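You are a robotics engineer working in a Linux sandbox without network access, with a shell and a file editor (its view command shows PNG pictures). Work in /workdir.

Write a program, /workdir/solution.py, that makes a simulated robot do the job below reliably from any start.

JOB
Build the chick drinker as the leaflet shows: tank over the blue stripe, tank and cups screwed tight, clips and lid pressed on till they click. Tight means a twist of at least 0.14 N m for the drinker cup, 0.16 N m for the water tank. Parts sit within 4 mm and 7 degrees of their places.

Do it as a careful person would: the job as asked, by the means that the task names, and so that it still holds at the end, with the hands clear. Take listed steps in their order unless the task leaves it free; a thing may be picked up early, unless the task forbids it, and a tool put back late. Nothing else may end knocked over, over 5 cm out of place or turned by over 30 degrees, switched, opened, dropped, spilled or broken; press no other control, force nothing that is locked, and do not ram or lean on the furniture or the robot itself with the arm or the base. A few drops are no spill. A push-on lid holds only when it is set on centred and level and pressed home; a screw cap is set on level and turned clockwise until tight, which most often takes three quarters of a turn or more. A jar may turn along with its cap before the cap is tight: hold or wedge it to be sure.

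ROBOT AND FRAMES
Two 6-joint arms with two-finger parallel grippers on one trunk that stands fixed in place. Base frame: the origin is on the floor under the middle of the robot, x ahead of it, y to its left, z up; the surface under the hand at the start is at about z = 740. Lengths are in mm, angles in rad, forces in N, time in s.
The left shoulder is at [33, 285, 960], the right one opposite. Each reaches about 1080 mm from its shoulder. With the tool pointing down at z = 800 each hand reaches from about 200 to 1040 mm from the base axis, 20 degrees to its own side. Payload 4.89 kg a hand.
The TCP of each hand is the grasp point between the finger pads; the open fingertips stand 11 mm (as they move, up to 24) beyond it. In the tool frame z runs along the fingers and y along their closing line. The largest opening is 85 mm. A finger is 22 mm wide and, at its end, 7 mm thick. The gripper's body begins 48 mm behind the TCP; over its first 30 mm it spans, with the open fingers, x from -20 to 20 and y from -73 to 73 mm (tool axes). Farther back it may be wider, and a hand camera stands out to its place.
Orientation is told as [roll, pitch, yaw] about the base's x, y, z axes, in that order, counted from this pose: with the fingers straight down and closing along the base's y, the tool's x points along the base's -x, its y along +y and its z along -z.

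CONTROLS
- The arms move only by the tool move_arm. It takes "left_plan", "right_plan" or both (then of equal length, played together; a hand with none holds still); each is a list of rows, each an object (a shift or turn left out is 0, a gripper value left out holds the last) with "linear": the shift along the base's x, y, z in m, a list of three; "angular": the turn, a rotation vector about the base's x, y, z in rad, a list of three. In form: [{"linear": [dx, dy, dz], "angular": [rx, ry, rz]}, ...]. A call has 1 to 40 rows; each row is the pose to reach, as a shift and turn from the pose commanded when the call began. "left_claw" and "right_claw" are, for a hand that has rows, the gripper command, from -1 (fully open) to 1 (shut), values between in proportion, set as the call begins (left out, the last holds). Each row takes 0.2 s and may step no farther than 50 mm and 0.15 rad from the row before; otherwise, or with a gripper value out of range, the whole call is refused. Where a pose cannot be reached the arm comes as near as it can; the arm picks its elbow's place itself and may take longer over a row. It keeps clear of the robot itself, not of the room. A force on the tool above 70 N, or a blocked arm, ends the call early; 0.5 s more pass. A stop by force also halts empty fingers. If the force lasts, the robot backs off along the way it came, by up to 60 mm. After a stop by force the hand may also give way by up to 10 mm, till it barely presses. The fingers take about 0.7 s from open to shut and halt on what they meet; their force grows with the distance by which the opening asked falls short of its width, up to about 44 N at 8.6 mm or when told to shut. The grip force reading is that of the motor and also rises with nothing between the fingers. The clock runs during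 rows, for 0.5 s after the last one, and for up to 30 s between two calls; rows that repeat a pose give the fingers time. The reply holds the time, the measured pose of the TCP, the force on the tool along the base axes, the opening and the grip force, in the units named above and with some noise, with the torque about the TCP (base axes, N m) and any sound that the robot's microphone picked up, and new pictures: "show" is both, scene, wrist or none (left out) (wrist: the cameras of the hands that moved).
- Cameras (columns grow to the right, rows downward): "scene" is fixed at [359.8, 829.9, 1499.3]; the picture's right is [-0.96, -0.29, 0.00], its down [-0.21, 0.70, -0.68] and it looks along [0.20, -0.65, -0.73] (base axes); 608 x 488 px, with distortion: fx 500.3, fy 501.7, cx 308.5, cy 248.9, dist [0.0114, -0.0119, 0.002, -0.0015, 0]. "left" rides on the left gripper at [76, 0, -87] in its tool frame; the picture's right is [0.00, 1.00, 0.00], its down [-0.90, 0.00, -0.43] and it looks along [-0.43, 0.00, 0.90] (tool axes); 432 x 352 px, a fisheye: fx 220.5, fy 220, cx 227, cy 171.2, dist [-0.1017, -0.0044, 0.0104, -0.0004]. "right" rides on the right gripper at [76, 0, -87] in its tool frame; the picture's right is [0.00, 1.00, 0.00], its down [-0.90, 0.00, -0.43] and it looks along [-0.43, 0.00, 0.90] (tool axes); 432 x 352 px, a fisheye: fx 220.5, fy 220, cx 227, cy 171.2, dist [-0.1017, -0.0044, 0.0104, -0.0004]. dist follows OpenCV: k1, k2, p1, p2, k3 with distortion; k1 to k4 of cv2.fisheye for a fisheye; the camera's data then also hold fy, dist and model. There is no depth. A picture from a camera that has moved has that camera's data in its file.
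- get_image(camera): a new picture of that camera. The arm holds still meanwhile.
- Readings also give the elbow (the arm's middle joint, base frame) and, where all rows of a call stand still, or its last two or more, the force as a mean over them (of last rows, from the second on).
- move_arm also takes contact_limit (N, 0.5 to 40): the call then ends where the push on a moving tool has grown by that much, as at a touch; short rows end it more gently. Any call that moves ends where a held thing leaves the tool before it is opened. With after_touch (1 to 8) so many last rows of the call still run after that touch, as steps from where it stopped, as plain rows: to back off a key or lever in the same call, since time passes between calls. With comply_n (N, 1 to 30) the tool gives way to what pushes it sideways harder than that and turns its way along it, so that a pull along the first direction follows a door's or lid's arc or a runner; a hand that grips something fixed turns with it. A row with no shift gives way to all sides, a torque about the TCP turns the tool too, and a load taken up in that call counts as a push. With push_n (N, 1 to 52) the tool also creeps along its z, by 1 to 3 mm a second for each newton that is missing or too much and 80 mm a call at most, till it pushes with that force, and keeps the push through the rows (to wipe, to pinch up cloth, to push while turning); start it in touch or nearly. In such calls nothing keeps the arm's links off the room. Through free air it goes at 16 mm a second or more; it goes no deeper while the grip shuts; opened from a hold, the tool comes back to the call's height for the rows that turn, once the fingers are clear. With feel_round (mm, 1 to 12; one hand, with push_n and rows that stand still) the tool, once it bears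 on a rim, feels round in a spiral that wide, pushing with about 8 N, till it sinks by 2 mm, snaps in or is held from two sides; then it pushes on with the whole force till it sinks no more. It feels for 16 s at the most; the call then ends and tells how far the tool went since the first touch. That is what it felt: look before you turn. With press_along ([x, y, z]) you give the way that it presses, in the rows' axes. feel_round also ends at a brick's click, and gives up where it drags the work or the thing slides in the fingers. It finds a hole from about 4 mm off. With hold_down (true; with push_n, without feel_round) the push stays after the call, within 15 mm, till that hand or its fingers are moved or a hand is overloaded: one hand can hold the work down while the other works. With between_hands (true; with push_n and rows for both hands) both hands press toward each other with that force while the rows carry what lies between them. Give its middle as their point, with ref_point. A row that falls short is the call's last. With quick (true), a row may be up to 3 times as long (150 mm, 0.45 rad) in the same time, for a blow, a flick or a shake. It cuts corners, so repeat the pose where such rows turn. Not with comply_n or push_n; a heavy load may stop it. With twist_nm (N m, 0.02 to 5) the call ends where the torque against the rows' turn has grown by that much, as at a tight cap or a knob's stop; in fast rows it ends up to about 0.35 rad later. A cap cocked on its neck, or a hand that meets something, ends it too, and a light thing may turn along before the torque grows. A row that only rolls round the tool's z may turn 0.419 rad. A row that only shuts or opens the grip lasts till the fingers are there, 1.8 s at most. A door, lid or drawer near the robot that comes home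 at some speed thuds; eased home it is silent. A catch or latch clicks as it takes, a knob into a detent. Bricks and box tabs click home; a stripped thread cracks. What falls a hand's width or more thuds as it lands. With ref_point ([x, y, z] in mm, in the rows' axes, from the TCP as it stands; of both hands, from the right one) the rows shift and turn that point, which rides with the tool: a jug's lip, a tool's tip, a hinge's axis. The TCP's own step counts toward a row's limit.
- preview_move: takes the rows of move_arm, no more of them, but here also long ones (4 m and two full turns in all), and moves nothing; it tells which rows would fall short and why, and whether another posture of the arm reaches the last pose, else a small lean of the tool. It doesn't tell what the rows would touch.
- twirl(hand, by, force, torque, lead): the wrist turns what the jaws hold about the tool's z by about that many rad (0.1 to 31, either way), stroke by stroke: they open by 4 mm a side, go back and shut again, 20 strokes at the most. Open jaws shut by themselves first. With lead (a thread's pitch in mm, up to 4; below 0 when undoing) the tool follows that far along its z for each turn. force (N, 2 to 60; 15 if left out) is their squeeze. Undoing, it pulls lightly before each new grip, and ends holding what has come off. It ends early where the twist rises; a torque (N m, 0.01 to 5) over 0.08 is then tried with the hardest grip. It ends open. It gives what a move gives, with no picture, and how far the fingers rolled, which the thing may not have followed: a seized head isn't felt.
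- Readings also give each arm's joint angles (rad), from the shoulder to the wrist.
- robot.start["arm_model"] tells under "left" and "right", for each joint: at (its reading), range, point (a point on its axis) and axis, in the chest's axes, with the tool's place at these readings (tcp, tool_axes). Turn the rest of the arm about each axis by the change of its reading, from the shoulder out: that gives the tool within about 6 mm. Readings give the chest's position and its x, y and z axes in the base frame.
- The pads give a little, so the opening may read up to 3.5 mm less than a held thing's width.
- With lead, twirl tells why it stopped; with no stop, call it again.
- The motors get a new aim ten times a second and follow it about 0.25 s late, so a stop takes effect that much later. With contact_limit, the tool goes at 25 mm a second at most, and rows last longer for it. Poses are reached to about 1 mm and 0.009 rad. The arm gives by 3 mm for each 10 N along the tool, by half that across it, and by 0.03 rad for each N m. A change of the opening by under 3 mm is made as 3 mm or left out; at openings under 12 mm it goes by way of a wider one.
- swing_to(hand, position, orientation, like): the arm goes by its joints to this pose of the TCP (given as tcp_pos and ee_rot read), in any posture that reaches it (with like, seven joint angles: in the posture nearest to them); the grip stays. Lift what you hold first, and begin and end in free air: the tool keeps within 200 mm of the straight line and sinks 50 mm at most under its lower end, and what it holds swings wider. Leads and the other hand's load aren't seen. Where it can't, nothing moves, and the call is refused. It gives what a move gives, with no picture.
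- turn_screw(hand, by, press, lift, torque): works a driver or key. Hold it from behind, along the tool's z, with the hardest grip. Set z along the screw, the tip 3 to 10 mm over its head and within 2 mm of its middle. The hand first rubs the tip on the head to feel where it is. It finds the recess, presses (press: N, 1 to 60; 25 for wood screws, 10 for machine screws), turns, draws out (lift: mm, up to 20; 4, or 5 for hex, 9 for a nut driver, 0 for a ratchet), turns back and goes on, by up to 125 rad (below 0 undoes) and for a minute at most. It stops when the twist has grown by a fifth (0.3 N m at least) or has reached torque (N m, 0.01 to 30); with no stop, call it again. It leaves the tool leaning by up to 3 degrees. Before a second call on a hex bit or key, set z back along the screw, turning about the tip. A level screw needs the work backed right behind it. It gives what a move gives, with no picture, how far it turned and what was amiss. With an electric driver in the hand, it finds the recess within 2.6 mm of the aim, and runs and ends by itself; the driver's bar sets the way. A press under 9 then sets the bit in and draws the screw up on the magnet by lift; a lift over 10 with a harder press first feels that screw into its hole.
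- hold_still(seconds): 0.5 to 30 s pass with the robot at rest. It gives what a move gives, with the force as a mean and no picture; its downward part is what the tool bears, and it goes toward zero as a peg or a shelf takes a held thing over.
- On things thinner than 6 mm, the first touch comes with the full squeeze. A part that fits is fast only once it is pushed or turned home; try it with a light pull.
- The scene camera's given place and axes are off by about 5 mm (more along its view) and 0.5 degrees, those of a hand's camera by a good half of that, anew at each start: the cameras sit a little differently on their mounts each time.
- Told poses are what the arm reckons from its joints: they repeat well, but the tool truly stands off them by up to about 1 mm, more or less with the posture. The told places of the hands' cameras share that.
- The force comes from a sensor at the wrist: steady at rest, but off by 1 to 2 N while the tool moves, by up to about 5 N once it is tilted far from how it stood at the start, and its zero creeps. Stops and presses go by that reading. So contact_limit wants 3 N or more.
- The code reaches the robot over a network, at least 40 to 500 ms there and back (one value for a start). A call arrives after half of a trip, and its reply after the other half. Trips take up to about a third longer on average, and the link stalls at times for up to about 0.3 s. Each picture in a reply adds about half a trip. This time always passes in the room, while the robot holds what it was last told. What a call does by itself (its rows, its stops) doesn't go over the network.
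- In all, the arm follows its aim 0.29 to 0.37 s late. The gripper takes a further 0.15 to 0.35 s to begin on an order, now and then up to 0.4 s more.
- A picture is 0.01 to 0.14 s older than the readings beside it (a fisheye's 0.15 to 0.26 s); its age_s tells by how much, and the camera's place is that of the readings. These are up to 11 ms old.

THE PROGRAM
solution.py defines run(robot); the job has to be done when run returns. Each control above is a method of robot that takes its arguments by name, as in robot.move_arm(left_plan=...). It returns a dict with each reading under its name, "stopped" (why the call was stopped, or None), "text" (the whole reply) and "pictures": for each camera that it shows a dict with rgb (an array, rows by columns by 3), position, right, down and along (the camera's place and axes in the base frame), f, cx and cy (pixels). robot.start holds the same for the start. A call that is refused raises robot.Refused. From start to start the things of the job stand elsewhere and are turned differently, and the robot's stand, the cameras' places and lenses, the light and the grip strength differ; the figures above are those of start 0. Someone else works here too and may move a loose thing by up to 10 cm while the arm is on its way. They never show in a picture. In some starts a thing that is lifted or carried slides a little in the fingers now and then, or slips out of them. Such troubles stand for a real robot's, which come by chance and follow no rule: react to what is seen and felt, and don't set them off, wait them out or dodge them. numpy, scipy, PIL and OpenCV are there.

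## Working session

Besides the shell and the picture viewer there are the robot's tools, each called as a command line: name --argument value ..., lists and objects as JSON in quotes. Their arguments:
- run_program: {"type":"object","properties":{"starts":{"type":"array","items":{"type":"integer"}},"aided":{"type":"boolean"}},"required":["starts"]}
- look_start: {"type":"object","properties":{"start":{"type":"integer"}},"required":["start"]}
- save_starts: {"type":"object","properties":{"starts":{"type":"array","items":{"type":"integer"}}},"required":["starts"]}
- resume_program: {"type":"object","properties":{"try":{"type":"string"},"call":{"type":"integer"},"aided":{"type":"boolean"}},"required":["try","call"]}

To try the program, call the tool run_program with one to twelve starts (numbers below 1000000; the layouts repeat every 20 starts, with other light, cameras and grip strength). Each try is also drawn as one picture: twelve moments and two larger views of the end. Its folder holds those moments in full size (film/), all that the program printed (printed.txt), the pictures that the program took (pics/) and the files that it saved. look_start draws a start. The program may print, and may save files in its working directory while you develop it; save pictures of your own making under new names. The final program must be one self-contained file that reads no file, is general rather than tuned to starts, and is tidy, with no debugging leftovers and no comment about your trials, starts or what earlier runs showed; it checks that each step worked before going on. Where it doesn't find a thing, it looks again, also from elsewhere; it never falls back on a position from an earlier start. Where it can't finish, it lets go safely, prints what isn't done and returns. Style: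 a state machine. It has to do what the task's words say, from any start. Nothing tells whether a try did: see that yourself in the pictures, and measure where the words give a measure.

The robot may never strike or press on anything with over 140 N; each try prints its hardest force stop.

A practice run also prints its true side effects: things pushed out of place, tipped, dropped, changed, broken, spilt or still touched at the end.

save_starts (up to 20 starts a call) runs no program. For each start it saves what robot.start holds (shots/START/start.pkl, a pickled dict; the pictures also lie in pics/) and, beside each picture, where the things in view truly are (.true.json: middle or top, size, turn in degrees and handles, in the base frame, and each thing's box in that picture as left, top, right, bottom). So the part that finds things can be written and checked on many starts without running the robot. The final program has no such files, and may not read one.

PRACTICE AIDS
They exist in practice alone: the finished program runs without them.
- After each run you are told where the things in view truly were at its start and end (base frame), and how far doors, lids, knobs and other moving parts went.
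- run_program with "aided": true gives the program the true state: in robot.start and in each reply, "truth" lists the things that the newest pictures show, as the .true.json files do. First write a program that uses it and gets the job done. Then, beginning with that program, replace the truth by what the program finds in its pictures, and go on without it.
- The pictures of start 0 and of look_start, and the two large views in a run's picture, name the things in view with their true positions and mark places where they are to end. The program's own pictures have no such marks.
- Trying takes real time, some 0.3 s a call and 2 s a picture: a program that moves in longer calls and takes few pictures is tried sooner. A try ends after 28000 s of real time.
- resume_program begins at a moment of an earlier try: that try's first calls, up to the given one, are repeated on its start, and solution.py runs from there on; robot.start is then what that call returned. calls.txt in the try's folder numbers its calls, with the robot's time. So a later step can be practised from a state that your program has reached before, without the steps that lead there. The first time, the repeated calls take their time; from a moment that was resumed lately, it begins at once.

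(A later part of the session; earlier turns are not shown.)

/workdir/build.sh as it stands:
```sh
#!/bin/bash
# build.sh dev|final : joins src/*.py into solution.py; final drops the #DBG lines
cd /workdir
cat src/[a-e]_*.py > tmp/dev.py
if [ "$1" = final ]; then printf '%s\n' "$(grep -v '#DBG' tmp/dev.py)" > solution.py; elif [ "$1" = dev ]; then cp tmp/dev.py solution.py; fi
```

run_program --starts '[110,111,112,113,114,115,116,117]' --aided true

```text
start 110: the program ran to its end; ended at 3101 s after 1209 calls; force stops 0; side effects: none; picture: runs/041_start110/film.png
truly, at the start (base frame, mm): square pipe middle [500.0, 198.0, 755.0], turned -155.0 degrees; end plug middle [816.0, 387.0, 752.0], turned -91.0 degrees; end plug middle [584.0, 451.0, 752.0], turned -126.0 degrees; cup float middle [829.0, 158.0, 761.0], turned -28.0 degrees; cup float middle [893.0, 11.0, 761.0], turned 114.0 degrees; cup float middle [822.0, -97.0, 761.0], turned 94.0 degrees; tank strainer middle [733.0, -225.0, 760.0], turned -141.0 degrees; saddle clip middle [630.0, 526.0, 749.0], turned -25.0 degrees; saddle clip middle [688.0, 423.0, 749.0], turned -166.0 degrees; drinker cup middle [522.0, 49.0, 759.0], turned 78.0 degrees; drinker cup middle [758.0, -98.0, 759.0], turned 77.0 degrees; drinker cup middle [493.0, -70.0, 759.0], turned -163.0 degrees; water tank middle [633.0, -280.0, 810.0], turned 169.0 degrees; tank lid middle [713.0, 589.0, 754.0], turned -177.0 degrees; drinker stand middle [735.0, 180.0, 779.0], turned -90.0 degrees
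truly, at the end (base frame, mm): square pipe middle [735.0, 179.0, 811.0], turned -90.0 degrees; end plug middle [734.0, 17.0, 807.0], turned -90.0 degrees; end plug middle [735.0, 342.0, 807.0], turned 90.0 degrees; cup float middle [736.0, 219.0, 855.0], turned -7.0 degrees; cup float middle [735.0, 59.0, 855.0], turned -6.0 degrees; cup float middle [735.0, 140.0, 855.0], turned 167.0 degrees; tank strainer middle [735.0, 301.0, 954.0], turned 81.0 degrees; saddle clip middle [735.0, 260.0, 814.0], turned -90.0 degrees; saddle clip middle [735.0, 100.0, 814.0], turned -90.0 degrees; drinker cup middle [735.0, 59.0, 837.0], turned 78.0 degrees; drinker cup middle [735.0, 219.0, 837.0], turned 45.0 degrees; drinker cup middle [735.0, 139.0, 837.0], turned -133.0 degrees; water tank middle [735.0, 301.0, 888.0], turned -140.0 degrees; tank lid middle [735.0, 301.0, 981.0], turned -169.0 degrees; drinker stand middle [735.0, 180.0, 779.0], turned -90.0 degrees
align: the pipe has left the fingers
align: the pipe has left the fingers
set_down: the pipe has left the fingers
align: the clip has left the fingers
grasp: the jaws did not shut on the plug
align: the plug has left the fingers
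set_down: the plug has left the fingers
align: the cup has left the fingers
align: the float has left the fingers
grasp: the tank has left the fingers
align: the tank has left the fingers
align: the strainer has left the fingers
align: the lid has left the fingers
The drinker is built.

start 111: the program ran to its end; ended at 3927 s after 1340 calls; force stops 0; side effects: none; picture: runs/041_start111/film.png
truly, at the start (base frame, mm): square pipe middle [482.0, 370.0, 755.0], turned -86.0 degrees; end plug middle [751.0, 536.0, 752.0], turned -84.0 degrees; end plug middle [690.0, 559.0, 752.0], turned 64.0 degrees; cup float middle [492.0, 33.0, 761.0], turned -156.0 degrees; cup float middle [753.0, -47.0, 761.0], turned 96.0 degrees; cup float middle [463.0, -46.0, 761.0], turned -3.0 degrees; tank strainer middle [717.0, -355.0, 760.0], turned 100.0 degrees; saddle clip middle [570.0, 207.0, 749.0], turned -16.0 degrees; saddle clip middle [681.0, 416.0, 749.0], turned -130.0 degrees; drinker cup middle [821.0, -221.0, 759.0], turned -84.0 degrees; drinker cup middle [730.0, -116.0, 759.0], turned 149.0 degrees; drinker cup middle [553.0, -208.0, 759.0], turned 48.0 degrees; water tank middle [610.0, 5.0, 810.0], turned -34.0 degrees; tank lid middle [767.0, 383.0, 754.0], turned 144.0 degrees; drinker stand middle [735.0, 180.0, 779.0], turned -90.0 degrees; leaflet middle [993.0, 201.0, 873.0], turned -95.0 degrees
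truly, at the end (base frame, mm): square pipe middle [731.0, 179.0, 811.0], turned -91.0 degrees; end plug middle [733.0, 342.0, 807.0], turned 89.0 degrees; end plug middle [728.0, 17.0, 807.0], turned -91.0 degrees; cup float middle [730.0, 60.0, 855.0], turned -156.0 degrees; cup float middle [731.0, 218.0, 855.0], turned 69.0 degrees; cup float middle [729.0, 139.0, 855.0], turned 26.0 degrees; tank strainer middle [732.0, 301.0, 954.0], turned -150.0 degrees; saddle clip middle [732.0, 260.0, 814.0], turned -91.0 degrees; saddle clip middle [729.0, 100.0, 814.0], turned 89.0 degrees; drinker cup middle [729.0, 59.0, 837.0], turned -84.0 degrees; drinker cup middle [731.0, 219.0, 837.0], turned -90.0 degrees; drinker cup middle [730.0, 139.0, 837.0], turned 68.0 degrees; water tank middle [732.0, 301.0, 888.0], turned -144.0 degrees; tank lid middle [732.0, 301.0, 981.0], turned -165.0 degrees; drinker stand middle [731.0, 180.0, 779.0], turned -91.0 degrees
align: the pipe has left the fingers
align: the pipe has left the fingers
align: the pipe has left the fingers
align: the clip has left the fingers
align: the plug has left the fingers
grasp: the jaws did not shut on the plug
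align: the cup has left the fingers
align: the float has left the fingers
align: the tank has left the fingers
align: the strainer has left the fingers
align: the lid has left the fingers
The drinker is built.

start 112: the program ran to its end; ended at 2876 s after 1077 calls; force stops 0; side effects: none; picture: runs/041_start112/film.png
truly, at the start (base frame, mm): square pipe middle [727.0, 279.0, 755.0], turned -92.0 degrees; end plug middle [876.0, 603.0, 752.0], turned 147.0 degrees; end plug middle [956.0, 302.0, 752.0], turned -155.0 degrees; cup float middle [642.0, -47.0, 761.0], turned -58.0 degrees; cup float middle [749.0, 77.0, 761.0], turned 83.0 degrees; cup float middle [720.0, -93.0, 761.0], turned -136.0 degrees; tank strainer middle [749.0, 3.0, 760.0], turned 142.0 degrees; saddle clip middle [641.0, 425.0, 749.0], turned -41.0 degrees; saddle clip middle [824.0, 495.0, 749.0], turned 174.0 degrees; drinker cup middle [868.0, -130.0, 759.0], turned -11.0 degrees; drinker cup middle [982.0, 189.0, 759.0], turned 95.0 degrees; drinker cup middle [882.0, -50.0, 759.0], turned 168.0 degrees; water tank middle [657.0, -263.0, 810.0], turned 27.0 degrees; tank lid middle [1103.0, 424.0, 754.0], turned -89.0 degrees; drinker stand middle [835.0, 230.0, 779.0], turned -90.0 degrees
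truly, at the end (base frame, mm): square pipe middle [831.0, 229.0, 811.0], turned -91.0 degrees; end plug middle [829.0, 67.0, 807.0], turned -91.0 degrees; end plug middle [833.0, 392.0, 807.0], turned 89.0 degrees; cup float middle [831.0, 190.0, 855.0], turned -89.0 degrees; cup float middle [830.0, 110.0, 855.0], turned 48.0 degrees; cup float middle [831.0, 270.0, 855.0], turned -151.0 degrees; tank strainer middle [833.0, 352.0, 954.0], turned 20.0 degrees; saddle clip middle [832.0, 310.0, 814.0], turned -91.0 degrees; saddle clip middle [830.0, 150.0, 814.0], turned 90.0 degrees; drinker cup middle [832.0, 269.0, 837.0], turned -3.0 degrees; drinker cup middle [831.0, 189.0, 837.0], turned 65.0 degrees; drinker cup middle [830.0, 109.0, 837.0], turned -116.0 degrees; water tank middle [833.0, 351.0, 888.0], turned 73.0 degrees; tank lid middle [1140.0, 535.0, 754.0], turned -82.0 degrees; drinker stand middle [831.0, 230.0, 779.0], turned -91.0 degrees
align: the pipe has left the fingers
align: the pipe has left the fingers
align: the clip has left the fingers
align: the plug has left the fingers
align: the cup has left the fingers
align: the float has left the fingers
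align: the tank has left the fingers
align: the strainer has left the fingers
align: the lid has left the fingers
shove: found no way to take a lid to its place
Not done: lid.

start 113: the program ran to its end; ended at 3394 s after 1283 calls; force stops 0; side effects: none; picture: runs/041_start113/film.png
truly, at the start (base frame, mm): square pipe middle [669.0, 272.0, 755.0], turned 94.0 degrees; end plug middle [807.0, 606.0, 752.0], turned 173.0 degrees; end plug middle [514.0, 483.0, 752.0], turned -118.0 degrees; cup float middle [884.0, 140.0, 761.0], turned 166.0 degrees; cup float middle [549.0, 39.0, 761.0], turned -102.0 degrees; cup float middle [511.0, -115.0, 761.0], turned -6.0 degrees; tank strainer middle [741.0, -28.0, 760.0], turned 19.0 degrees; saddle clip middle [805.0, 418.0, 749.0], turned -56.0 degrees; saddle clip middle [717.0, 492.0, 749.0], turned 172.0 degrees; drinker cup middle [903.0, -95.0, 759.0], turned -25.0 degrees; drinker cup middle [877.0, 24.0, 759.0], turned -150.0 degrees; drinker cup middle [555.0, 133.0, 759.0], turned -97.0 degrees; water tank middle [992.0, -163.0, 810.0], turned 42.0 degrees; tank lid middle [902.0, 312.0, 754.0], turned -39.0 degrees; drinker stand middle [785.0, 230.0, 779.0], turned -90.0 degrees
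truly, at the end (base frame, mm): square pipe middle [785.0, 229.0, 811.0], turned -90.0 degrees; end plug middle [786.0, 67.0, 807.0], turned -90.0 degrees; end plug middle [784.0, 392.0, 807.0], turned 90.0 degrees; cup float middle [785.0, 269.0, 855.0], turned 43.0 degrees; cup float middle [786.0, 110.0, 855.0], turned -32.0 degrees; cup float middle [786.0, 189.0, 855.0], turned 25.0 degrees; tank strainer middle [785.0, 351.0, 954.0], turned 78.0 degrees; saddle clip middle [785.0, 150.0, 814.0], turned -91.0 degrees; saddle clip middle [785.0, 310.0, 814.0], turned 90.0 degrees; drinker cup middle [785.0, 109.0, 837.0], turned 26.0 degrees; drinker cup middle [785.0, 189.0, 837.0], turned -127.0 degrees; drinker cup middle [785.0, 269.0, 837.0], turned -81.0 degrees; water tank middle [785.0, 351.0, 888.0], turned 94.0 degrees; tank lid middle [863.0, 258.0, 755.0], turned -8.0 degrees; drinker stand middle [785.0, 230.0, 779.0], turned -90.0 degrees
align: the pipe has left the fingers
grasp: the pipe has left the fingers
grasp: the pipe has left the fingers
align: the pipe has left the fingers
align: the clip has left the fingers
grasp: the clip has left the fingers
align: the clip has left the fingers
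align: the plug has left the fingers
align: the cup has left the fingers
grasp: the jaws did not shut on the cup
align: the float has left the fingers
align: the float has left the fingers
align: the tank has left the fingers
align: the strainer has left the fingers
align: the lid has left the fingers
shove: found no way to take a lid to its place
Not done: lid.

start 114: the program ran to its end; ended at 3088 s after 1145 calls; force stops 0; side effects: none; picture: runs/041_start114/film.png
truly, at the start (base frame, mm): square pipe middle [600.0, 259.0, 755.0], turned 97.0 degrees; end plug middle [962.0, 251.0, 752.0], turned 160.0 degrees; end plug middle [972.0, 537.0, 752.0], turned 53.0 degrees; cup float middle [675.0, -255.0, 761.0], turned -36.0 degrees; cup float middle [628.0, -194.0, 761.0], turned 88.0 degrees; cup float middle [784.0, -177.0, 761.0], turned -9.0 degrees; tank strainer middle [708.0, 124.0, 760.0], turned -173.0 degrees; saddle clip middle [887.0, 522.0, 749.0], turned -122.0 degrees; saddle clip middle [930.0, 377.0, 749.0], turned 47.0 degrees; drinker cup middle [686.0, 237.0, 759.0], turned 8.0 degrees; drinker cup middle [948.0, 180.0, 759.0], turned 72.0 degrees; drinker cup middle [868.0, -119.0, 759.0], turned -3.0 degrees; water tank middle [774.0, -41.0, 810.0], turned 81.0 degrees; tank lid middle [574.0, 484.0, 754.0], turned 5.0 degrees; drinker stand middle [835.0, 230.0, 779.0], turned -90.0 degrees
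truly, at the end (base frame, mm): square pipe middle [837.0, 231.0, 811.0], turned -89.0 degrees; end plug middle [839.0, 69.0, 807.0], turned -89.0 degrees; end plug middle [834.0, 394.0, 807.0], turned 91.0 degrees; cup float middle [835.0, 271.0, 855.0], turned 9.0 degrees; cup float middle [837.0, 192.0, 855.0], turned 150.0 degrees; cup float middle [838.0, 112.0, 855.0], turned 23.0 degrees; tank strainer middle [835.0, 353.0, 954.0], turned -178.0 degrees; saddle clip middle [836.0, 312.0, 814.0], turned -89.0 degrees; saddle clip middle [837.0, 152.0, 814.0], turned 90.0 degrees; drinker cup middle [837.0, 191.0, 837.0], turned 33.0 degrees; drinker cup middle [838.0, 111.0, 837.0], turned 55.0 degrees; drinker cup middle [836.0, 271.0, 837.0], turned -34.0 degrees; water tank middle [835.0, 353.0, 888.0], turned -10.0 degrees; tank lid middle [835.0, 353.0, 981.0], turned -21.0 degrees; drinker stand middle [837.0, 232.0, 779.0], turned -89.0 degrees
align: the pipe has left the fingers
align: the pipe has left the fingers
align: the clip has left the fingers
align: the clip has left the fingers
align: the plug has left the fingers
grasp: the jaws did not shut on the cup
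align: the cup has left the fingers
set_down: the cup has left the fingers
align: the float has left the fingers
align: the float has left the fingers
align: the tank has left the fingers
align: the strainer has left the fingers
align: the lid has left the fingers
The drinker is built.

start 115: the program ran to its end; ended at 2468 s after 1007 calls; force stops 0; side effects: none; picture: runs/041_start115/film.png
truly, at the start (base frame, mm): square pipe middle [586.0, 278.0, 755.0], turned 117.0 degrees; end plug middle [917.0, 303.0, 752.0], turned 102.0 degrees; end plug middle [757.0, 468.0, 752.0], turned 114.0 degrees; cup float middle [596.0, -46.0, 761.0], turned -107.0 degrees; cup float middle [661.0, -319.0, 761.0], turned -24.0 degrees; cup float middle [916.0, -287.0, 761.0], turned -163.0 degrees; tank strainer middle [893.0, -109.0, 760.0], turned -30.0 degrees; saddle clip middle [763.0, 284.0, 749.0], turned -160.0 degrees; saddle clip middle [902.0, 453.0, 749.0], turned 8.0 degrees; drinker cup middle [701.0, -402.0, 759.0], turned 0.0 degrees; drinker cup middle [746.0, -183.0, 759.0], turned 60.0 degrees; drinker cup middle [660.0, -248.0, 759.0], turned 65.0 degrees; water tank middle [880.0, 145.0, 810.0], turned 2.0 degrees; tank lid middle [823.0, 298.0, 754.0], turned 98.0 degrees; drinker stand middle [785.0, 80.0, 779.0], turned -90.0 degrees
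truly, at the end (base frame, mm): square pipe middle [784.0, 79.0, 811.0], turned -90.0 degrees; end plug middle [784.0, 242.0, 807.0], turned 90.0 degrees; end plug middle [785.0, -83.0, 807.0], turned -90.0 degrees; cup float middle [785.0, -40.0, 855.0], turned -144.0 degrees; cup float middle [785.0, 119.0, 855.0], turned 36.0 degrees; cup float middle [784.0, 40.0, 855.0], turned -73.0 degrees; tank strainer middle [784.0, 201.0, 954.0], turned 156.0 degrees; saddle clip middle [784.0, 160.0, 814.0], turned 90.0 degrees; saddle clip middle [784.0, 0.0, 814.0], turned -90.0 degrees; drinker cup middle [784.0, 39.0, 837.0], turned 76.0 degrees; drinker cup middle [784.0, 119.0, 837.0], turned -1.0 degrees; drinker cup middle [785.0, -41.0, 837.0], turned 96.0 degrees; water tank middle [784.0, 201.0, 888.0], turned 15.0 degrees; tank lid middle [784.0, 201.0, 981.0], turned 71.0 degrees; drinker stand middle [784.0, 80.0, 779.0], turned -90.0 degrees
align: the pipe has left the fingers
align: the pipe has left the fingers
align: the clip has left the fingers
align: the plug has left the fingers
align: the cup has left the fingers
grasp: the jaws did not shut on the cup
align: the float has left the fingers
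align: the tank has left the fingers
align: the strainer has left the fingers
align: the lid has left the fingers
The drinker is built.

start 116: the program ran to its end; ended at 3522 s after 1308 calls; force stops 0; side effects: drink tank was dropped, not set down; drink pipe was dropped, not set down; picture: runs/041_start116/film.png
truly, at the start (base frame, mm): square pipe middle [570.0, 158.0, 755.0], turned -94.0 degrees; end plug middle [615.0, 360.0, 752.0], turned 128.0 degrees; end plug middle [452.0, 333.0, 752.0], turned 171.0 degrees; cup float middle [495.0, -279.0, 761.0], turned -175.0 degrees; cup float middle [700.0, -167.0, 761.0], turned 158.0 degrees; cup float middle [671.0, -98.0, 761.0], turned -31.0 degrees; tank strainer middle [479.0, -37.0, 760.0], turned 116.0 degrees; saddle clip middle [516.0, 379.0, 749.0], turned -31.0 degrees; saddle clip middle [400.0, 204.0, 749.0], turned -171.0 degrees; drinker cup middle [548.0, -219.0, 759.0], turned 89.0 degrees; drinker cup middle [727.0, -236.0, 759.0], turned 168.0 degrees; drinker cup middle [640.0, -402.0, 759.0], turned 23.0 degrees; water tank middle [794.0, -30.0, 810.0], turned 31.0 degrees; tank lid middle [739.0, 466.0, 754.0], turned -153.0 degrees; drinker stand middle [685.0, 130.0, 779.0], turned -90.0 degrees; leaflet middle [959.0, 72.0, 873.0], turned -91.0 degrees
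truly, at the end (base frame, mm): square pipe middle [680.0, 130.0, 811.0], turned -91.0 degrees; end plug middle [678.0, -33.0, 807.0], turned -91.0 degrees; end plug middle [681.0, 292.0, 807.0], turned 89.0 degrees; cup float middle [679.0, 90.0, 855.0], turned -114.0 degrees; cup float middle [679.0, 10.0, 855.0], turned -165.0 degrees; cup float middle [680.0, 170.0, 855.0], turned -169.0 degrees; tank strainer middle [681.0, 252.0, 954.0], turned 157.0 degrees; saddle clip middle [679.0, 50.0, 814.0], turned -91.0 degrees; saddle clip middle [681.0, 210.0, 814.0], turned -91.0 degrees; drinker cup middle [678.0, 10.0, 837.0], turned 119.0 degrees; drinker cup middle [680.0, 170.0, 837.0], turned 29.0 degrees; drinker cup middle [679.0, 90.0, 837.0], turned 98.0 degrees; water tank middle [681.0, 252.0, 888.0], turned 168.0 degrees; tank lid middle [681.0, 252.0, 981.0], turned 174.0 degrees; drinker stand middle [680.0, 130.0, 779.0], turned -91.0 degrees
align: the pipe has left the fingers
align: the pipe has left the fingers
align: the clip has left the fingers
align: the plug has left the fingers
align: the cup has left the fingers
grasp: the jaws did not shut on the cup
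align: the float has left the fingers
align: the tank has left the fingers
align: the strainer has left the fingers
align: the lid has left the fingers
The drinker is built.

start 117: the program ran to its end; ended at 2673 s after 1038 calls; force stops 0; side effects: none; picture: runs/041_start117/film.png
truly, at the start (base frame, mm): square pipe middle [542.0, 301.0, 755.0], turned -166.0 degrees; end plug middle [891.0, 239.0, 752.0], turned -164.0 degrees; end plug middle [689.0, 457.0, 752.0], turned 35.0 degrees; cup float middle [606.0, -153.0, 761.0], turned 171.0 degrees; cup float middle [921.0, -51.0, 761.0], turned 77.0 degrees; cup float middle [734.0, -173.0, 761.0], turned 58.0 degrees; tank strainer middle [792.0, -99.0, 760.0], turned -123.0 degrees; saddle clip middle [830.0, 534.0, 749.0], turned 39.0 degrees; saddle clip middle [708.0, 545.0, 749.0], turned 178.0 degrees; drinker cup middle [483.0, -44.0, 759.0], turned 151.0 degrees; drinker cup middle [834.0, 65.0, 759.0], turned 158.0 degrees; drinker cup middle [653.0, 132.0, 759.0], turned 156.0 degrees; water tank middle [890.0, -151.0, 810.0], turned 59.0 degrees; tank lid middle [911.0, 521.0, 754.0], turned 90.0 degrees; drinker stand middle [785.0, 280.0, 779.0], turned -90.0 degrees
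truly, at the end (base frame, mm): square pipe middle [785.0, 280.0, 811.0], turned -90.0 degrees; end plug middle [783.0, 117.0, 807.0], turned -90.0 degrees; end plug middle [785.0, 442.0, 807.0], turned 90.0 degrees; cup float middle [785.0, 239.0, 855.0], turned -144.0 degrees; cup float middle [785.0, 319.0, 855.0], turned 107.0 degrees; cup float middle [784.0, 160.0, 855.0], turned 76.0 degrees; tank strainer middle [785.0, 401.0, 954.0], turned -64.0 degrees; saddle clip middle [784.0, 200.0, 814.0], turned 89.0 degrees; saddle clip middle [785.0, 360.0, 814.0], turned 90.0 degrees; drinker cup middle [784.0, 240.0, 837.0], turned -179.0 degrees; drinker cup middle [785.0, 320.0, 837.0], turned -119.0 degrees; drinker cup middle [784.0, 160.0, 837.0], turned 129.0 degrees; water tank middle [785.0, 402.0, 888.0], turned -166.0 degrees; tank lid middle [785.0, 401.0, 981.0], turned 121.0 degrees; drinker stand middle [785.0, 280.0, 779.0], turned -90.0 degrees
align: the pipe has left the fingers
align: the pipe has left the fingers
align: the clip has left the fingers
align: the plug has left the fingers
align: the cup has left the fingers
align: the float has left the fingers
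align: the tank has left the fingers
align: the strainer has left the fingers
align: the lid has left the fingers
The drinker is built.
```

```bash
cd /workdir && ./build.sh final && wc -l solution.py src/*.py && awk 'length>100' solution.py; ls tmp | head -100; ls | head -50
```

```text
  2313 solution.py
   463 src/a_geometry.py
   670 src/b_vision.py
   643 src/c_arm.py
   594 src/d_job.py
  4683 total
brief.sh
c.png
c1.png
c2.png
c3.png
cam.py
col.py
collect.py
crop.py
dev.py
dev_keep.py
drops.py
dropstat.py
e40.py
e41.py
e42.py
e43.py
e44.py
e45.py
e46.py
ed.py
exp_dbg.py
exp_drop.py
exp_inject.py
exp_inject2.py
exp_inject3.py
exp_inject4.py
exp_pop.py
exp_preview.py
fitc.py
fitp.py
fix1.py
fix2.py
fix3.py
fix4.py
fix5.py
fix6.py
fix7.py
fix8.py
fix9.py
g1.py
g2.py
g3.py
geo.py
held_curves.pkl
held_curves0.pkl
held_curves1.pkl
held_rows.pkl
l.txt
l0.png
l1.png
l2.png
lay.py
leaf.py
lean_0.txt
lean_10.txt
lean_20.txt
lean_30.txt
ledge.txt
lib0.py
lib1.py
log.sh
log.txt
m0.png
m12.png
m18.png
m6.png
mk_resume.py
o.png
o0.txt
o1
o1.txt
o2
o2.txt
open.txt
ov.py
packs.py
par1.pkl
part.txt
plan.out
plan.txt
plan2.txt
prev.png
reg1.txt
snap.py
src_017
src_before_fix
src_before_tidy
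survey.py
t1.py
t104.py
t105.py
t105b.py
t2.py
t3.py
t4.py
t5.py
t65.py
t65b.py
t70.py
__pycache__
build.sh
pics
runs
shots
solution.py
src
start0
tmp
```

```bash
cd /workdir && cat src/d_job.py
```

```text
# --------------------------------------------------------------------------- the state machine

class State(enum.Enum):
    SURVEY = enum.auto()  # look over the table and find the things
    CALIBRATE = enum.auto()  # learn how the hand cameras sit
    PLAN = enum.auto()  # choose the next seat, part, arm and grasp
    SEARCH = enum.auto()  # look again, from elsewhere, for what is missing
    INSPECT = enum.auto()  # see how a part lies that was dropped or has gone astray
    SHOVE = enum.auto()  # push a part out of a place too tight for the fingers
    APPROACH = enum.auto()  # measure the part from close by
    GRASP = enum.auto()
    SET_DOWN = enum.auto()  # put the part on the table, to be taken anew
    ALIGN = enum.auto()  # carry the part over its seat and measure both
    INSERT = enum.auto()
    PRESS = enum.auto()  # till it clicks
    SCREW = enum.auto()  # till it is tight
    RELEASE = enum.auto()  # let go, and see that the part sits in its place
    TEND = enum.auto()  # bring a part home again that may have worked loose
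    RECOVER = enum.auto()  # get clear after a trouble
    FINISH = enum.auto()  # draw the hands back and report
    DONE = enum.auto()


class Job:
    """The state machine: each state is the method of its name, which returns the next state."""
    TIGHT = 0.28  # N m
    MOST_TRIES = 10  # for one seat
    MOST_TENDINGS = 3  # of one seat in a row
    MOST_SEARCHES = 4  # in a row
    MOST_TROUBLES = 25

    def __init__(self, robot):
        self.sounds = set()
        self.arms = [Arm(robot, side, self.sounds) for side in ('right', 'left')]
        self.cameras = [arm.camera for arm in self.arms]
        self.world = World()
        self.planner = Planner(self.world, self.arms)
        self.seats = []
        self.seat = self.pick = self.landing = None
        self.views = []
        self.suspects = []  # kinds of missing parts, and places to inspect for them
        self.measured = None  # the part that was measured from where the arm now stands
        self.searches = self.troubles = self.approaches = self.insertions = 0
        self.leeway = 0  # how far off its reckoned place the part in hand may be
        self.calibrated = False
        self.lead = None  # the place near which missing things are sought first

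    def run(self):
        state = State.SURVEY
        while state is not State.DONE:
            try:
                log(state.name, self.seat and self.seat.part)  #DBG
                state = getattr(self, state.name.lower())()
            except Trouble as trouble:
                log('TROUBLE', trouble)  #DBG
                print(f'{state.name.lower()}: {trouble}')
                self.troubles += 1
                if state in (State.APPROACH, State.GRASP) and not self.arm.load:
                    self.planner.tried.append(self.pick.tool)
                if self.troubles >= self.MOST_TROUBLES:
                    state = State.FINISH
                elif self.arm.dropped and state in (State.INSERT, State.PRESS, State.SCREW):
                    state, self.seat.loose = State.RELEASE, True
                else:
                    state = State.RECOVER

    # Moves that several states share.

    @staticmethod
    def parking(arm):
        """Where an arm waits, out of the other one's way."""
        return tool_pose(440, 580 * arm.sign, TABLE + 320, 0)

    def resting(self, arm):
        """Where an arm ends: the left one parked, the right one facing the work from afar."""
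        if arm.side == 'left' or not self.seats:
            return self.parking(arm)
        x, y, _ = self.world.stand.pose.origin
        facing = tool_pose(x - 110, y - 30, TABLE, 0) * Frame(axes=turned([0, -0.45, 0]))
        return self.planner.raised(arm, facing, TABLE + 350)

    def travel(self, arm, goal, width=None):
        """Takes an arm to the goal by a clear route, after parking the other one."""
        for other in self.arms:
            if other is not arm and norm(other.pose.origin - self.parking(other).origin) > 30:
                self.follow_route(other, self.parking(other))
        self.arm = arm
        self.follow_route(arm, goal, width)

    def follow_route(self, arm, goal, width=None):
        self.measured = None
        for pose in self.planner.route(arm, goal, max(arm.width, width or 0)):
            arm.move(pose, rest=2 * (pose is goal), width=width)

    def look_from(self, arm, goal, width=None):
        self.travel(arm, goal, width)
        return arm.look()

    def look_round(self, place, rise):
        """Views of a place from several sides, taken at least rise over it."""
        for arm in sorted(self.arms, key=lambda arm: norm(arm.shoulder - place)):
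            if len(poses := self.planner.vantages(arm, place, rise)) > 1:
                return [self.look_from(arm, pose, Arm.OPEN) for pose in poses]
        return []

    def let_go(self, arm, host):
        """Leaves the load on the host (None: the table) and draws the hand up off it."""
        thing, arm.load = arm.load, None
        thing.attach(host)
        if arm.width < arm.load_width + Planner.SPREAD:
            arm.set_jaws(arm.load_width + Planner.SPREAD)
        goals = [arm.pose * Frame(-UP * rise) for rise in (Planner.RISE, 55, 42)]
        arm.move(max(goals, key=lambda goal: min(arm.limb(goal)[0], 0)), 25, 2)

    def heard(self, *sounds):
        """Whether one of these sounds came since it was last asked for."""
        came = self.sounds.intersection(sounds)
        self.sounds -= came
        return bool(came)

    def doubt(self, *parts):
        """Marks the built-in parts of these kinds as ones that may have worked loose."""
        for seat in self.seats:
            seat.loose |= bool(seat.thing) and seat.part in parts

    def measure_load(self, view):
        """Follows a held part that has slid down in the fingers; tells whether it has."""
        return self.world.follow_slide(view, self.arm.load, self.arm.grip_depth)

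    def measure_seat(self, view, seat):
        """Measures the stand and the seat's bearer; tells whether the seat is where it was."""
        world, before = self.world, seat.pose.origin
        stand = world.stand
        share = measure([view], stand, world.things, SLIDING * (1, 1, 1, 1, 1, 0.2))
        log('  stand %.2f' % share, stand.pose, seat.pose.origin - before)  #DBG
        if share < 0.45:
            snapshot(self, view, 'lost', stand)  #DBG
            high = self.planner.raised(self.arm, self.arm.pose, self.arm.pose.origin[2] + 110)
            if not world.locate([view, self.look_from(self.arm, high)], stand):
                raise Trouble('the stand is not where it was')
            return False
        if seat.bearer is not stand:
            adjust([view], [seat.bearer], world.things, SEATED * 0.3, reaches=(1.5, 1.5))
        snapshot(self, view, 'seat', stand)  #DBG
        return norm(seat.pose.origin - before) < 15

    def aim(self, hold):
        """The tool's pose with the part home and at the entry before, and the way between them."""
        place = self.seat.pose * self.landing.turn
        home, way = place * hold.inverse(), place.axes @ self.seat.way
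        return home, home.shifted(-way * (self.seat.depth + 5)), way

    def line_up(self, entry):
        """Brings the tool over the entry and down to it; tells whether the way was free."""
        arm = self.arm
        arm.settle(entry.shifted(UP * (arm.pose.origin[2] - entry.origin[2])))
        free = not arm.feel(entry.origin - arm.pose.origin, 5)
        if free:
            arm.settle(entry)
        return free

    def back_out(self, entry):
        """Goes back by way of the entry, up to the height from which the seat was measured."""
        arm = self.arm
        for height in (max(entry.origin[2], arm.pose.origin[2]), self.landing.lookout.origin[2]):
            arm.move(entry.shifted(UP * (height - entry.origin[2])), 10)

    def snap_in(self):
        """Presses ever harder, up to the seat's limit, and eases off; tells if it clicked."""
        arm = self.arm
        aim = arm.pose.origin[2]
        for _ in range(20):
            if (clicked := self.heard('snap', 'click')) or arm.force[2] > self.seat.snap:
                break
            arm.nudge(-UP * 1.5)
            aim -= 1.5
        arm.nudge(UP * max(0, arm.pose.origin[2] - aim - 1))
        return clicked or self.heard('snap', 'click')

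    def check_seat(self, seat):
        """Looks if the seat's part is in its place, also from elsewhere; if not, it is lost."""
        world, part = self.world, seat.thing
        view = self.arm.look()
        snapshot(self, view, 'done', part)  #DBG
        if not world.confirm(view, part):
            if not any(world.confirm(view, part) for view in self.look_round(part.middle, 90)):
                print(f'the {seat.part} is not in its place')
                world.forget(part)
                seat.thing, seat.loose = None, False

    def overview(self, variant):
        """Views of the whole table; each variant takes them from somewhat different poses."""
        views = []
        shift, turn = 45 * np.sin(2.4 * variant), 0.6 * np.sin(1.7 * variant)
        for arm in self.arms:
            for x, y, yaw, lean in ((520, 420, 0, 0), (730, 400, 0, 0.3), (760, 330, 1.9, 0),
                                    (730, 100, -0.3, 0.3), (520, 70, 0, 0)):
                pose = tool_pose(x - abs(shift), 70 + arm.sign * (y + shift), TABLE + 325,
                                 arm.sign * yaw + turn) * Frame(axes=turned([0, -lean, 0]))
                pose = self.planner.raised(arm, pose, TABLE + 325)
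                views.append(self.look_from(arm, pose, Arm.OPEN))
        return views

    # The states.

    def survey(self):
        for arm in self.arms:
            arm.move(self.planner.raised(arm, arm.pose, TABLE + 325))
        self.views = self.overview(self.troubles)
        self.world.find_table(self.views)
        self.lead = (self.world.table.low + self.world.table.high) / 2
        top = TopView(self.views, self.world.window)
        landmarks = [Thing(KINDS[name], pose) for name in ('cup', 'float', 'strainer', 'lid')
                     for pose in itertools.islice(top.find(KINDS[name]), KINDS[name].count)]
        adjust(self.views, landmarks, landmarks, SLIDING, self.cameras, (6, 4, 3, 2))
        self.world.discover(self.views)
        log('  found', self.world.things, 'missing', [k.name for k in self.world.missing()])  #DBG
        return State.PLAN

    def calibrate(self):
        """Looks at one part from three sides with each hand, and fits the cameras to all views."""
        world, close = self.world, []
        parts = [thing for name in ('stand', 'cup', 'float', 'lid') for thing in world.all(name)]
        for arm in self.arms[::-1]:
            ahead_of_arm = 600, 200 * arm.sign, TABLE
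            for part in sorted(parts, key=lambda part: norm(part.middle - ahead_of_arm)):
                x, y, _ = part.middle
                heading = arm.heading(tool_pose(x, y, TABLE, 0))
                poses = [tool_pose(x, y, TABLE + part.kind.bounds.high[2] + 65, heading + roll)
                         * Frame((-ahead, 0, 0)) for roll, ahead in ((2.1, 0), (0, 20), (-2.1, 0))]
                if self.planner.clearance(arm, poses, Arm.OPEN) > 25:
                    close += [self.look_from(arm, pose, Arm.OPEN) for pose in poses]
                    break
        for view in close:
            world.review(view)
        parts = [thing for thing in world.things if thing.kind.name != 'leaflet']
        adjust(self.views + close, parts, world.things, SLIDING, self.cameras, (4, 3, 2, 1.5, 1.5))
        log('  cameras', [(a.camera.error.origin, 100 * turn_of(a.camera.error.axes)) for a in self.arms])  #DBG
        pickle.dump([(v.camera is self.arms[0].camera, v.lens, v.tool.origin, v.tool.axes, v.width) for v in self.views + close], open('views.pkl', 'wb'))  #DBG
        self.calibrated, self.views, self.searches = True, [], 0
        return State.PLAN

    def plan(self):
        world = self.world
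        if not world.table:
            return State.SURVEY
        missing = [kind.name for kind in world.missing()]
        if not missing or world.leads:
            self.searches = 0
        if missing and self.searches < self.MOST_SEARCHES:
            return State.SEARCH
        if 'stand' in missing:
            return State.FINISH
        if not self.calibrated:
            return State.CALIBRATE
        self.seats = self.seats or leaflet_steps(world.stand)
        if self.heard('pop'):
            self.doubt('clip', 'plug', 'lid')
        loose = [seat for seat in self.seats if seat.loose and seat.tendings < self.MOST_TENDINGS]
        self.seat = next(iter(loose + [seat for seat in self.seats if not seat.thing]), None)
        if loose:
            return State.TEND
        if not self.seat or self.seat.tries >= self.MOST_TRIES:
            return State.FINISH
        self.pick = self.early_fetch() or self.choose_pick(self.seat) or self.clear_way()
        if not self.pick:
            return State.SHOVE
        pick = self.pick
        log('  pick', pick.arm.side, pick.thing, pick.grip, pick.tool, 'score %.1f' % pick.score, 'spot', pick.spot)  #DBG
        there = self.arm is pick.arm and self.arm.pose.near(pick.lookout, 12, 0.3)
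        return State.GRASP if there and self.measured is pick.thing else State.APPROACH

    def choose_pick(self, seat):
        """A pick for this seat: straight there if possible, else by way of the table."""
        planner, parts = self.planner, self.world.loose(seat.part)
        if self.measured in parts and self.approaches > 1:
            parts = [self.measured]
        place = seat.pose.origin
        parts.sort(key=lambda part: (part is not self.measured, norm(part.middle - place)))
        deliveries = planner.deliveries(parts[0], seat) if parts else []
        ways = planner.direct, planner.relay, functools.partial(planner.relay, pinching=True)
        return next(filter(None, (way(part, deliveries) for way in ways for part in parts)), None)

    def relay_later_part(self, part):
        seat = next(seat for seat in self.seats if not seat.thing and seat.part == part.kind.name)
        return self.planner.relay(part, self.planner.deliveries(part, seat))

    def clear_way(self):
        """A pick that takes away a later part which bars the present step."""
        world, wanted, barring = self.world, self.world.loose(self.seat.part), []
        places = np.array([self.seat.pose.origin, *(part.middle for part in wanted)])
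        gaps = {part: part.distance(places).min() for part in world.loose() if part not in wanted}
        freed = None
        for part in sorted(gaps, key=gaps.get):
            if gaps[part] < 170 and not freed:
                world.things.remove(part)
                barring.insert(0, part)
                freed = self.choose_pick(self.seat)
        world.things += barring
        return next(filter(None, map(self.relay_later_part, barring)), None) if freed else None

    def early_fetch(self):
        """Before the tank goes on, a pick that brings up a later part which it would bar."""
        if self.seat.part != 'tank':
            return None
        things, pick = self.world.things, None
        for seat in self.seats[self.seats.index(self.seat) + 1:]:
            for part in self.world.loose(seat.part):
                deliveries = self.planner.deliveries(part, seat)
                things.append(Thing(KINDS['tank'], self.seat.pose))
                if not pick and not self.planner.direct(part, deliveries):
                    pick = self.planner.relay(part, deliveries)
                things.pop()
        return pick

    def search(self):
        world = self.world
        leads, world.leads = world.leads, []
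        self.searches += 1
        self.lead = np.mean(leads, 0) if leads else self.lead
        if leads and self.calibrated:
            views = self.look_round(np.array([*self.lead[:2], TABLE]), 290)
            window = window_round(self.lead, 400)
        else:
            views, window = self.overview(self.searches), world.window
        for view in views:
            world.review(view)
        if not self.calibrated:
            world.discover(views)
            return State.PLAN
        self.suspects = [(kind, place) for kind in world.missing() if kind.grips for place in
                         Stray(kind, views, world).places(window, self.lead)[:2 + self.searches]]
        pack(self, views, 'search')  #DBG
        return State.INSPECT

    def inspect(self):
        world = self.world
        self.suspects = [suspect for suspect in self.suspects if suspect[0] in world.missing()]
        if not self.suspects:
            return State.PLAN
        kind, place = self.suspects.pop(0)
        rise = 35 + min(80, norm(kind.bounds.high - kind.middle))
        views = self.look_round(place, max(rise, TABLE + kind.bounds.high[2] + 50 - place[2]))
        pack(self, views, 'inspect', kind, place)  #DBG
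        part = world.identify(views, kind, place) if views else None
        for seat in self.seats if part else ():
            if seat.takes(part):
                part.attach(seat.bearer, seat.pose)
                seat.thing, seat.loose = part, bool(seat.pokes or seat.pitch)
        return State.INSPECT

    def shove(self):
        world, planner = self.world, self.planner
        self.seat.tries += 1
        for part in world.loose(self.seat.part):
            if (push := planner.shove(part)):
                break
        else:
            print(f'shove: found no way to take a {self.seat.part} to its place')
            return State.FINISH
        (arm, start, shift), place = push, part.middle
        log('  shove', arm.side, part, start, shift)  #DBG
        world.review(self.look_from(arm, start.shifted(UP * Planner.RISE), 0))
        if part not in world.things or norm(part.middle - place) > 6:
            return State.PLAN
        planner.tried.append(start)
        arm.settle(start.shifted(UP * 42))
        if not arm.feel(start.origin - arm.pose.origin, 6, 4):
            arm.feel(shift, 12, 6)
            arm.move(arm.pose.shifted(-5 * shift / norm(shift)))
            part.pose = part.pose.shifted(shift / 2)
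        world.forget(part)
        return State.RECOVER

    def approach(self):
        pick = self.pick
        self.approaches += 1
        if self.approaches % 5 == 0:
            self.seat.tries += 1
        view = self.look_from(pick.arm, pick.lookout, pick.grip.width + Planner.SPREAD)
        if self.world.locate([view], pick.thing):
            self.measured = pick.thing
            self.world.review(view)
        else:
            self.world.forget(pick.thing)
        snapshot(self, view, 'pick', pick.thing)  #DBG
        return State.PLAN

    def grasp(self):
        pick, arm = self.pick, self.arm
        self.approaches = self.insertions = 0
        self.seat.tries += 1
        self.measured = None
        arm.settle(pick.tool * Frame(-UP * 42), pick.grip.width + Planner.SPREAD)
        arm.feel(pick.tool.origin - arm.pose.origin, 8, 5)
        if norm(pick.tool.origin - arm.pose.origin) > 4:
            self.world.forget(pick.thing)
            raise Trouble(f'the fingers met something on the way to the {pick.thing.kind.name}')
        arm.set_jaws(0)
        if not -4 - pick.grip.give < arm.width - pick.grip.width < 4:
            arm.set_jaws(max(arm.width, pick.grip.width) + Planner.SPREAD)
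            self.world.forget(pick.thing)
            raise Trouble(f'the jaws did not shut on the {pick.thing.kind.name}')
        # The jaws centre the part and turn it their way; in the other two directions it stays put.
        miss = pick.tool.inner(arm.pose.origin) * (1, 0, 1)
        self.leeway = 0 if pick.thing.stands else 15
        pick.thing.attach(arm, arm.pose * pick.hold.shifted(-miss))
        arm.load, arm.load_width, arm.last_held = pick.thing, arm.width, arm.pose.origin
        aside = self.planner.escape(arm)
        if aside.any():
            log('  escape', aside)  #DBG
            arm.move(arm.pose.shifted(aside + 4 * UP), 8)
        arm.move(pick.lookout.shifted(aside), 20)
        return State.SET_DOWN if pick.spot else State.ALIGN

    def set_down(self):
        arm, thing = self.arm, self.arm.load
        planned, self.pick.spot = self.pick.spot, None
        spot = planned or self.planner.spot(arm, thing, thing.offset, arm.width, [])
        if not spot:
            return State.FINISH
        view = self.look_from(arm, (spot * thing.offset.inverse()).shifted(UP * 60))
        self.measure_load(view)
        self.world.review(view)
        snapshot(self, view, 'down', thing)  #DBG
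        for above, limit, step in ((10, 6, 5), (-6, 4, 2)):
            if arm.feel(spot.origin + UP * above - thing.pose.origin, limit, step):
                break
        if thing.pose.origin[2] > spot.origin[2] + 7 + self.leeway:
            self.planner.blocked.append(spot)
            self.leeway += 15
            raise Trouble(f'the {thing.kind.name} did not come to rest on the table')
        self.let_go(arm, None)
        thing.straighten()
        if self.leeway or not (planned and thing.stands):
            self.world.forget(thing)
        return State.PLAN

    def align(self):
        arm, thing = self.arm, self.arm.load
        self.landing = self.planner.landing(arm, thing, thing.offset, arm.width, self.seat)
        if not self.landing or self.insertions >= 4:
            return State.SET_DOWN
        self.insertions += 1
        view = self.look_from(arm, self.landing.lookout)
        if self.measure_load(view) and arm.grip_depth < 6:
            return State.SET_DOWN
        return State.INSERT if self.measure_seat(view, self.seat) else State.ALIGN

    def insert(self):
        arm, seat, thing = self.arm, self.seat, self.arm.load
        home, entry, way = self.aim(thing.offset)

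        def short():
            return (home.origin - arm.pose.origin) @ way - seat.proud

        self.heard('snap', 'click')
        found = False
        if self.line_up(entry):
            if not arm.feel(way * (short() + 1.5), 4, 2):
                arm.feel(way * 8, 3.5, 1)
            log('  short %.1f' % short(), 'aside', home.inner(arm.pose.origin))  #DBG
            found = short() < (6 if seat.pitch else 3.5)
            if not (found or seat.pitch or self.measure_load(arm.look())) and arm.feel_round(way):
                found = short() < 3 + seat.depth / 5
                log('  short %.1f' % short(), 'aside', home.inner(arm.pose.origin))  #DBG
                straight = Frame(thing.pose.origin, (home * thing.offset).axes)
                arm.move(straight * thing.offset.inverse())
        # A thread or a catch may have taken all the same, which a light pull shows.
        if found or (seat.pitch or seat.snap) and arm.feel(-way * 6, 4, 0.5):
            return State.PRESS if seat.snap else State.SCREW if seat.pitch else State.RELEASE
        self.back_out(entry)
        return State.ALIGN

    def press(self):
        if self.snap_in():
            return State.RELEASE
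        self.arm.move(self.arm.pose.shifted(UP * 60), 10)
        return State.ALIGN

    def screw(self):
        arm, seat = self.arm, self.seat
        needed, rolled = FULL * seat.proud / seat.pitch, 0.0
        self.doubt('plug')
        for _ in range(3):
            angle, tight = arm.twirl(max(needed + 4 - rolled, 8), self.TIGHT, seat.pitch)
            rolled += angle
            if tight:
                break
        log('  rolled', rolled, tight)  #DBG
        seat.loose = not (tight and rolled > needed - 5)
        for _ in range(3 * seat.loose):
            arm.twirl(-needed - 4, 2 * self.TIGHT, seat.pitch)
            if arm.width < arm.load_width + 3:
                if arm.feel(UP * 12, 4, 0.5):
                    break
                seat.thing, seat.loose = None, False
                return State.ALIGN
        return State.RELEASE

    def release(self):
        arm, seat, thing = self.arm, self.seat, self.arm.load
        seat.thing = thing
        self.let_go(arm, seat.bearer)
        thing.pose = seat.pose * self.landing.turn
        if seat.loose or not (seat.snap or seat.pitch):
            self.check_seat(seat)
            seat.loose &= bool(seat.pokes or seat.pitch)
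        if seat is self.seats[-1]:
            self.doubt('plug')
        return State.PLAN

    def tend(self):
        seat, thing = self.seat, self.seat.thing
        seat.tendings += 1
        deliveries = self.planner.deliveries(thing, seat, seat.pokes)
        if not deliveries:
            return State.PLAN
        arm, hold, self.landing = max(deliveries, key=lambda delivery: (
            delivery[2].score - 30 * delivery[1].lean + 10 * (delivery[0] is self.arm)))
        width = thing.kind.grips[0].width
        opening, beyond = (0, 9) if seat.pokes else (width + Planner.SPREAD, 0)
        view = self.look_from(arm, self.landing.lookout, opening)
        if not self.measure_seat(view, seat):
            raise Trouble('the stand has moved')
        home, entry, way = self.aim(hold)
        touched = not self.line_up(entry) or arm.feel(way * (seat.depth + beyond), 3.5, 1)
        if seat.pitch and not touched:
            arm.load, arm.load_width, self.insertions = thing, width, 0
            thing.attach(arm, arm.pose * hold)
            return State.SCREW
        if touched and seat.snap and norm(home.origin - arm.pose.origin) < 5:
            self.snap_in()
        seat.loose = not (touched and seat.pokes and norm(home.origin - arm.pose.origin) < 3.5)
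        log('  tend', arm.side, 'lean %.2f' % hold.lean, 'short %.1f' % ((home.origin - arm.pose.origin) @ way), home.inner(arm.pose.origin), touched)  #DBG
        self.back_out(entry)
        if seat.loose:
            arm.move(self.landing.lookout, width=50)
            self.check_seat(seat)
        else:
            seat.tendings = 0
        return State.PLAN

    def recover(self):
        arm, self.measured = self.arm, None
        if arm.dropped:
            log('  dropped', arm.load, 'last held', arm.last_held)  #DBG
            self.world.forget(arm.load)
            self.world.leads.append(arm.last_held)
            arm.load = None
        height = min(arm.pose.origin[2] + Planner.RISE, TABLE + 400)
        with contextlib.suppress(Trouble):
            arm.move(self.planner.raised(arm, arm.pose, height), 20)
        return State.RECOVER if arm.dropped else State.SET_DOWN if arm.load else State.PLAN

    def finish(self):
        with contextlib.suppress(Trouble):
            arm = self.arm
            if arm.load:
                arm.feel(UP * (TABLE - 10 - arm.load.pose.origin[2]), 4)
                self.let_go(arm, None)
        for arm in sorted(self.arms, key=lambda arm: arm is not self.arm):
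            with contextlib.suppress(Trouble):
                self.follow_route(arm, self.resting(arm), Arm.OPEN)
        undone = [seat.part for seat in self.seats if not seat.thing or seat.loose]
        if undone or not self.seats:
            print(f'Not done: {", ".join(undone) or "everything"}.')
        else:
            print('The drinker is built.')
        return State.DONE


def run(robot):
    Job(robot).run()


def snapshot(job, view, tag, thing):  #DBG
    things = [(t.kind.name, t.pose.origin, t.pose.axes, job.world.things.index(t.host) if t.host in job.world.things else -1 - isinstance(t.host, Arm)) for t in job.world.things]  #DBG
    pickle.dump(dict(pic=view.lens, tool=(view.tool.origin, view.tool.axes), width=view.width, error=(view.camera.error.origin, view.camera.error.axes), tints=view.camera.tints, things=things, truth=Arm.truth, index=job.world.things.index(thing) if thing in job.world.things else None), open('s%03d_%s_%s.pkl' % (Arm.calls, tag, (job.arm.load.kind.name if job.arm.load else thing.kind.name)), 'wb'))  #DBG
    for t in {thing, job.arm.load or thing}:  #DBG
        g = [g for g in Arm.truth if g['name'].split()[-1] == t.kind.name]  #DBG
        if g:  #DBG
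            g = min(g, key=lambda g: norm(t.middle - g['centre']))  #DBG
            log('  truth', t, 'off', t.pose.outer((t.kind.bounds.low + t.kind.bounds.high) / 2) - g['centre'], 'yaw', g['yaw'], 'tilt', g['tilt'])  #DBG


def pack(job, views, tag, kind=None, place=None):  #DBG
    names = [kind.name] if kind else [k.name for k in job.world.missing()]  #DBG
    truth = [g for g in Arm.truth if g['name'].split()[-1] in names and all(norm(t.middle - g['centre']) > 8 for t in job.world.things)]  #DBG
    log('  truths', [(g['name'].split()[-1], g['centre'], g['yaw'], g['tilt']) for g in truth], 'suspects', [(k.name, p) for k, p in job.suspects] if not kind else place)  #DBG
    pickle.dump(dict(views=[dict(pic=v.lens, tool=(v.tool.origin, v.tool.axes), width=v.width, error=(v.camera.error.origin, v.camera.error.axes), tints=v.camera.tints) for v in views], names=names, truth=truth, place=place, lead=job.lead, table=job.world.window, things=[(t.kind.name, t.pose.origin, t.pose.axes) for t in job.world.things]), open('%s%03d.pkl' % (tag, Arm.calls), 'wb'))  #DBG
```

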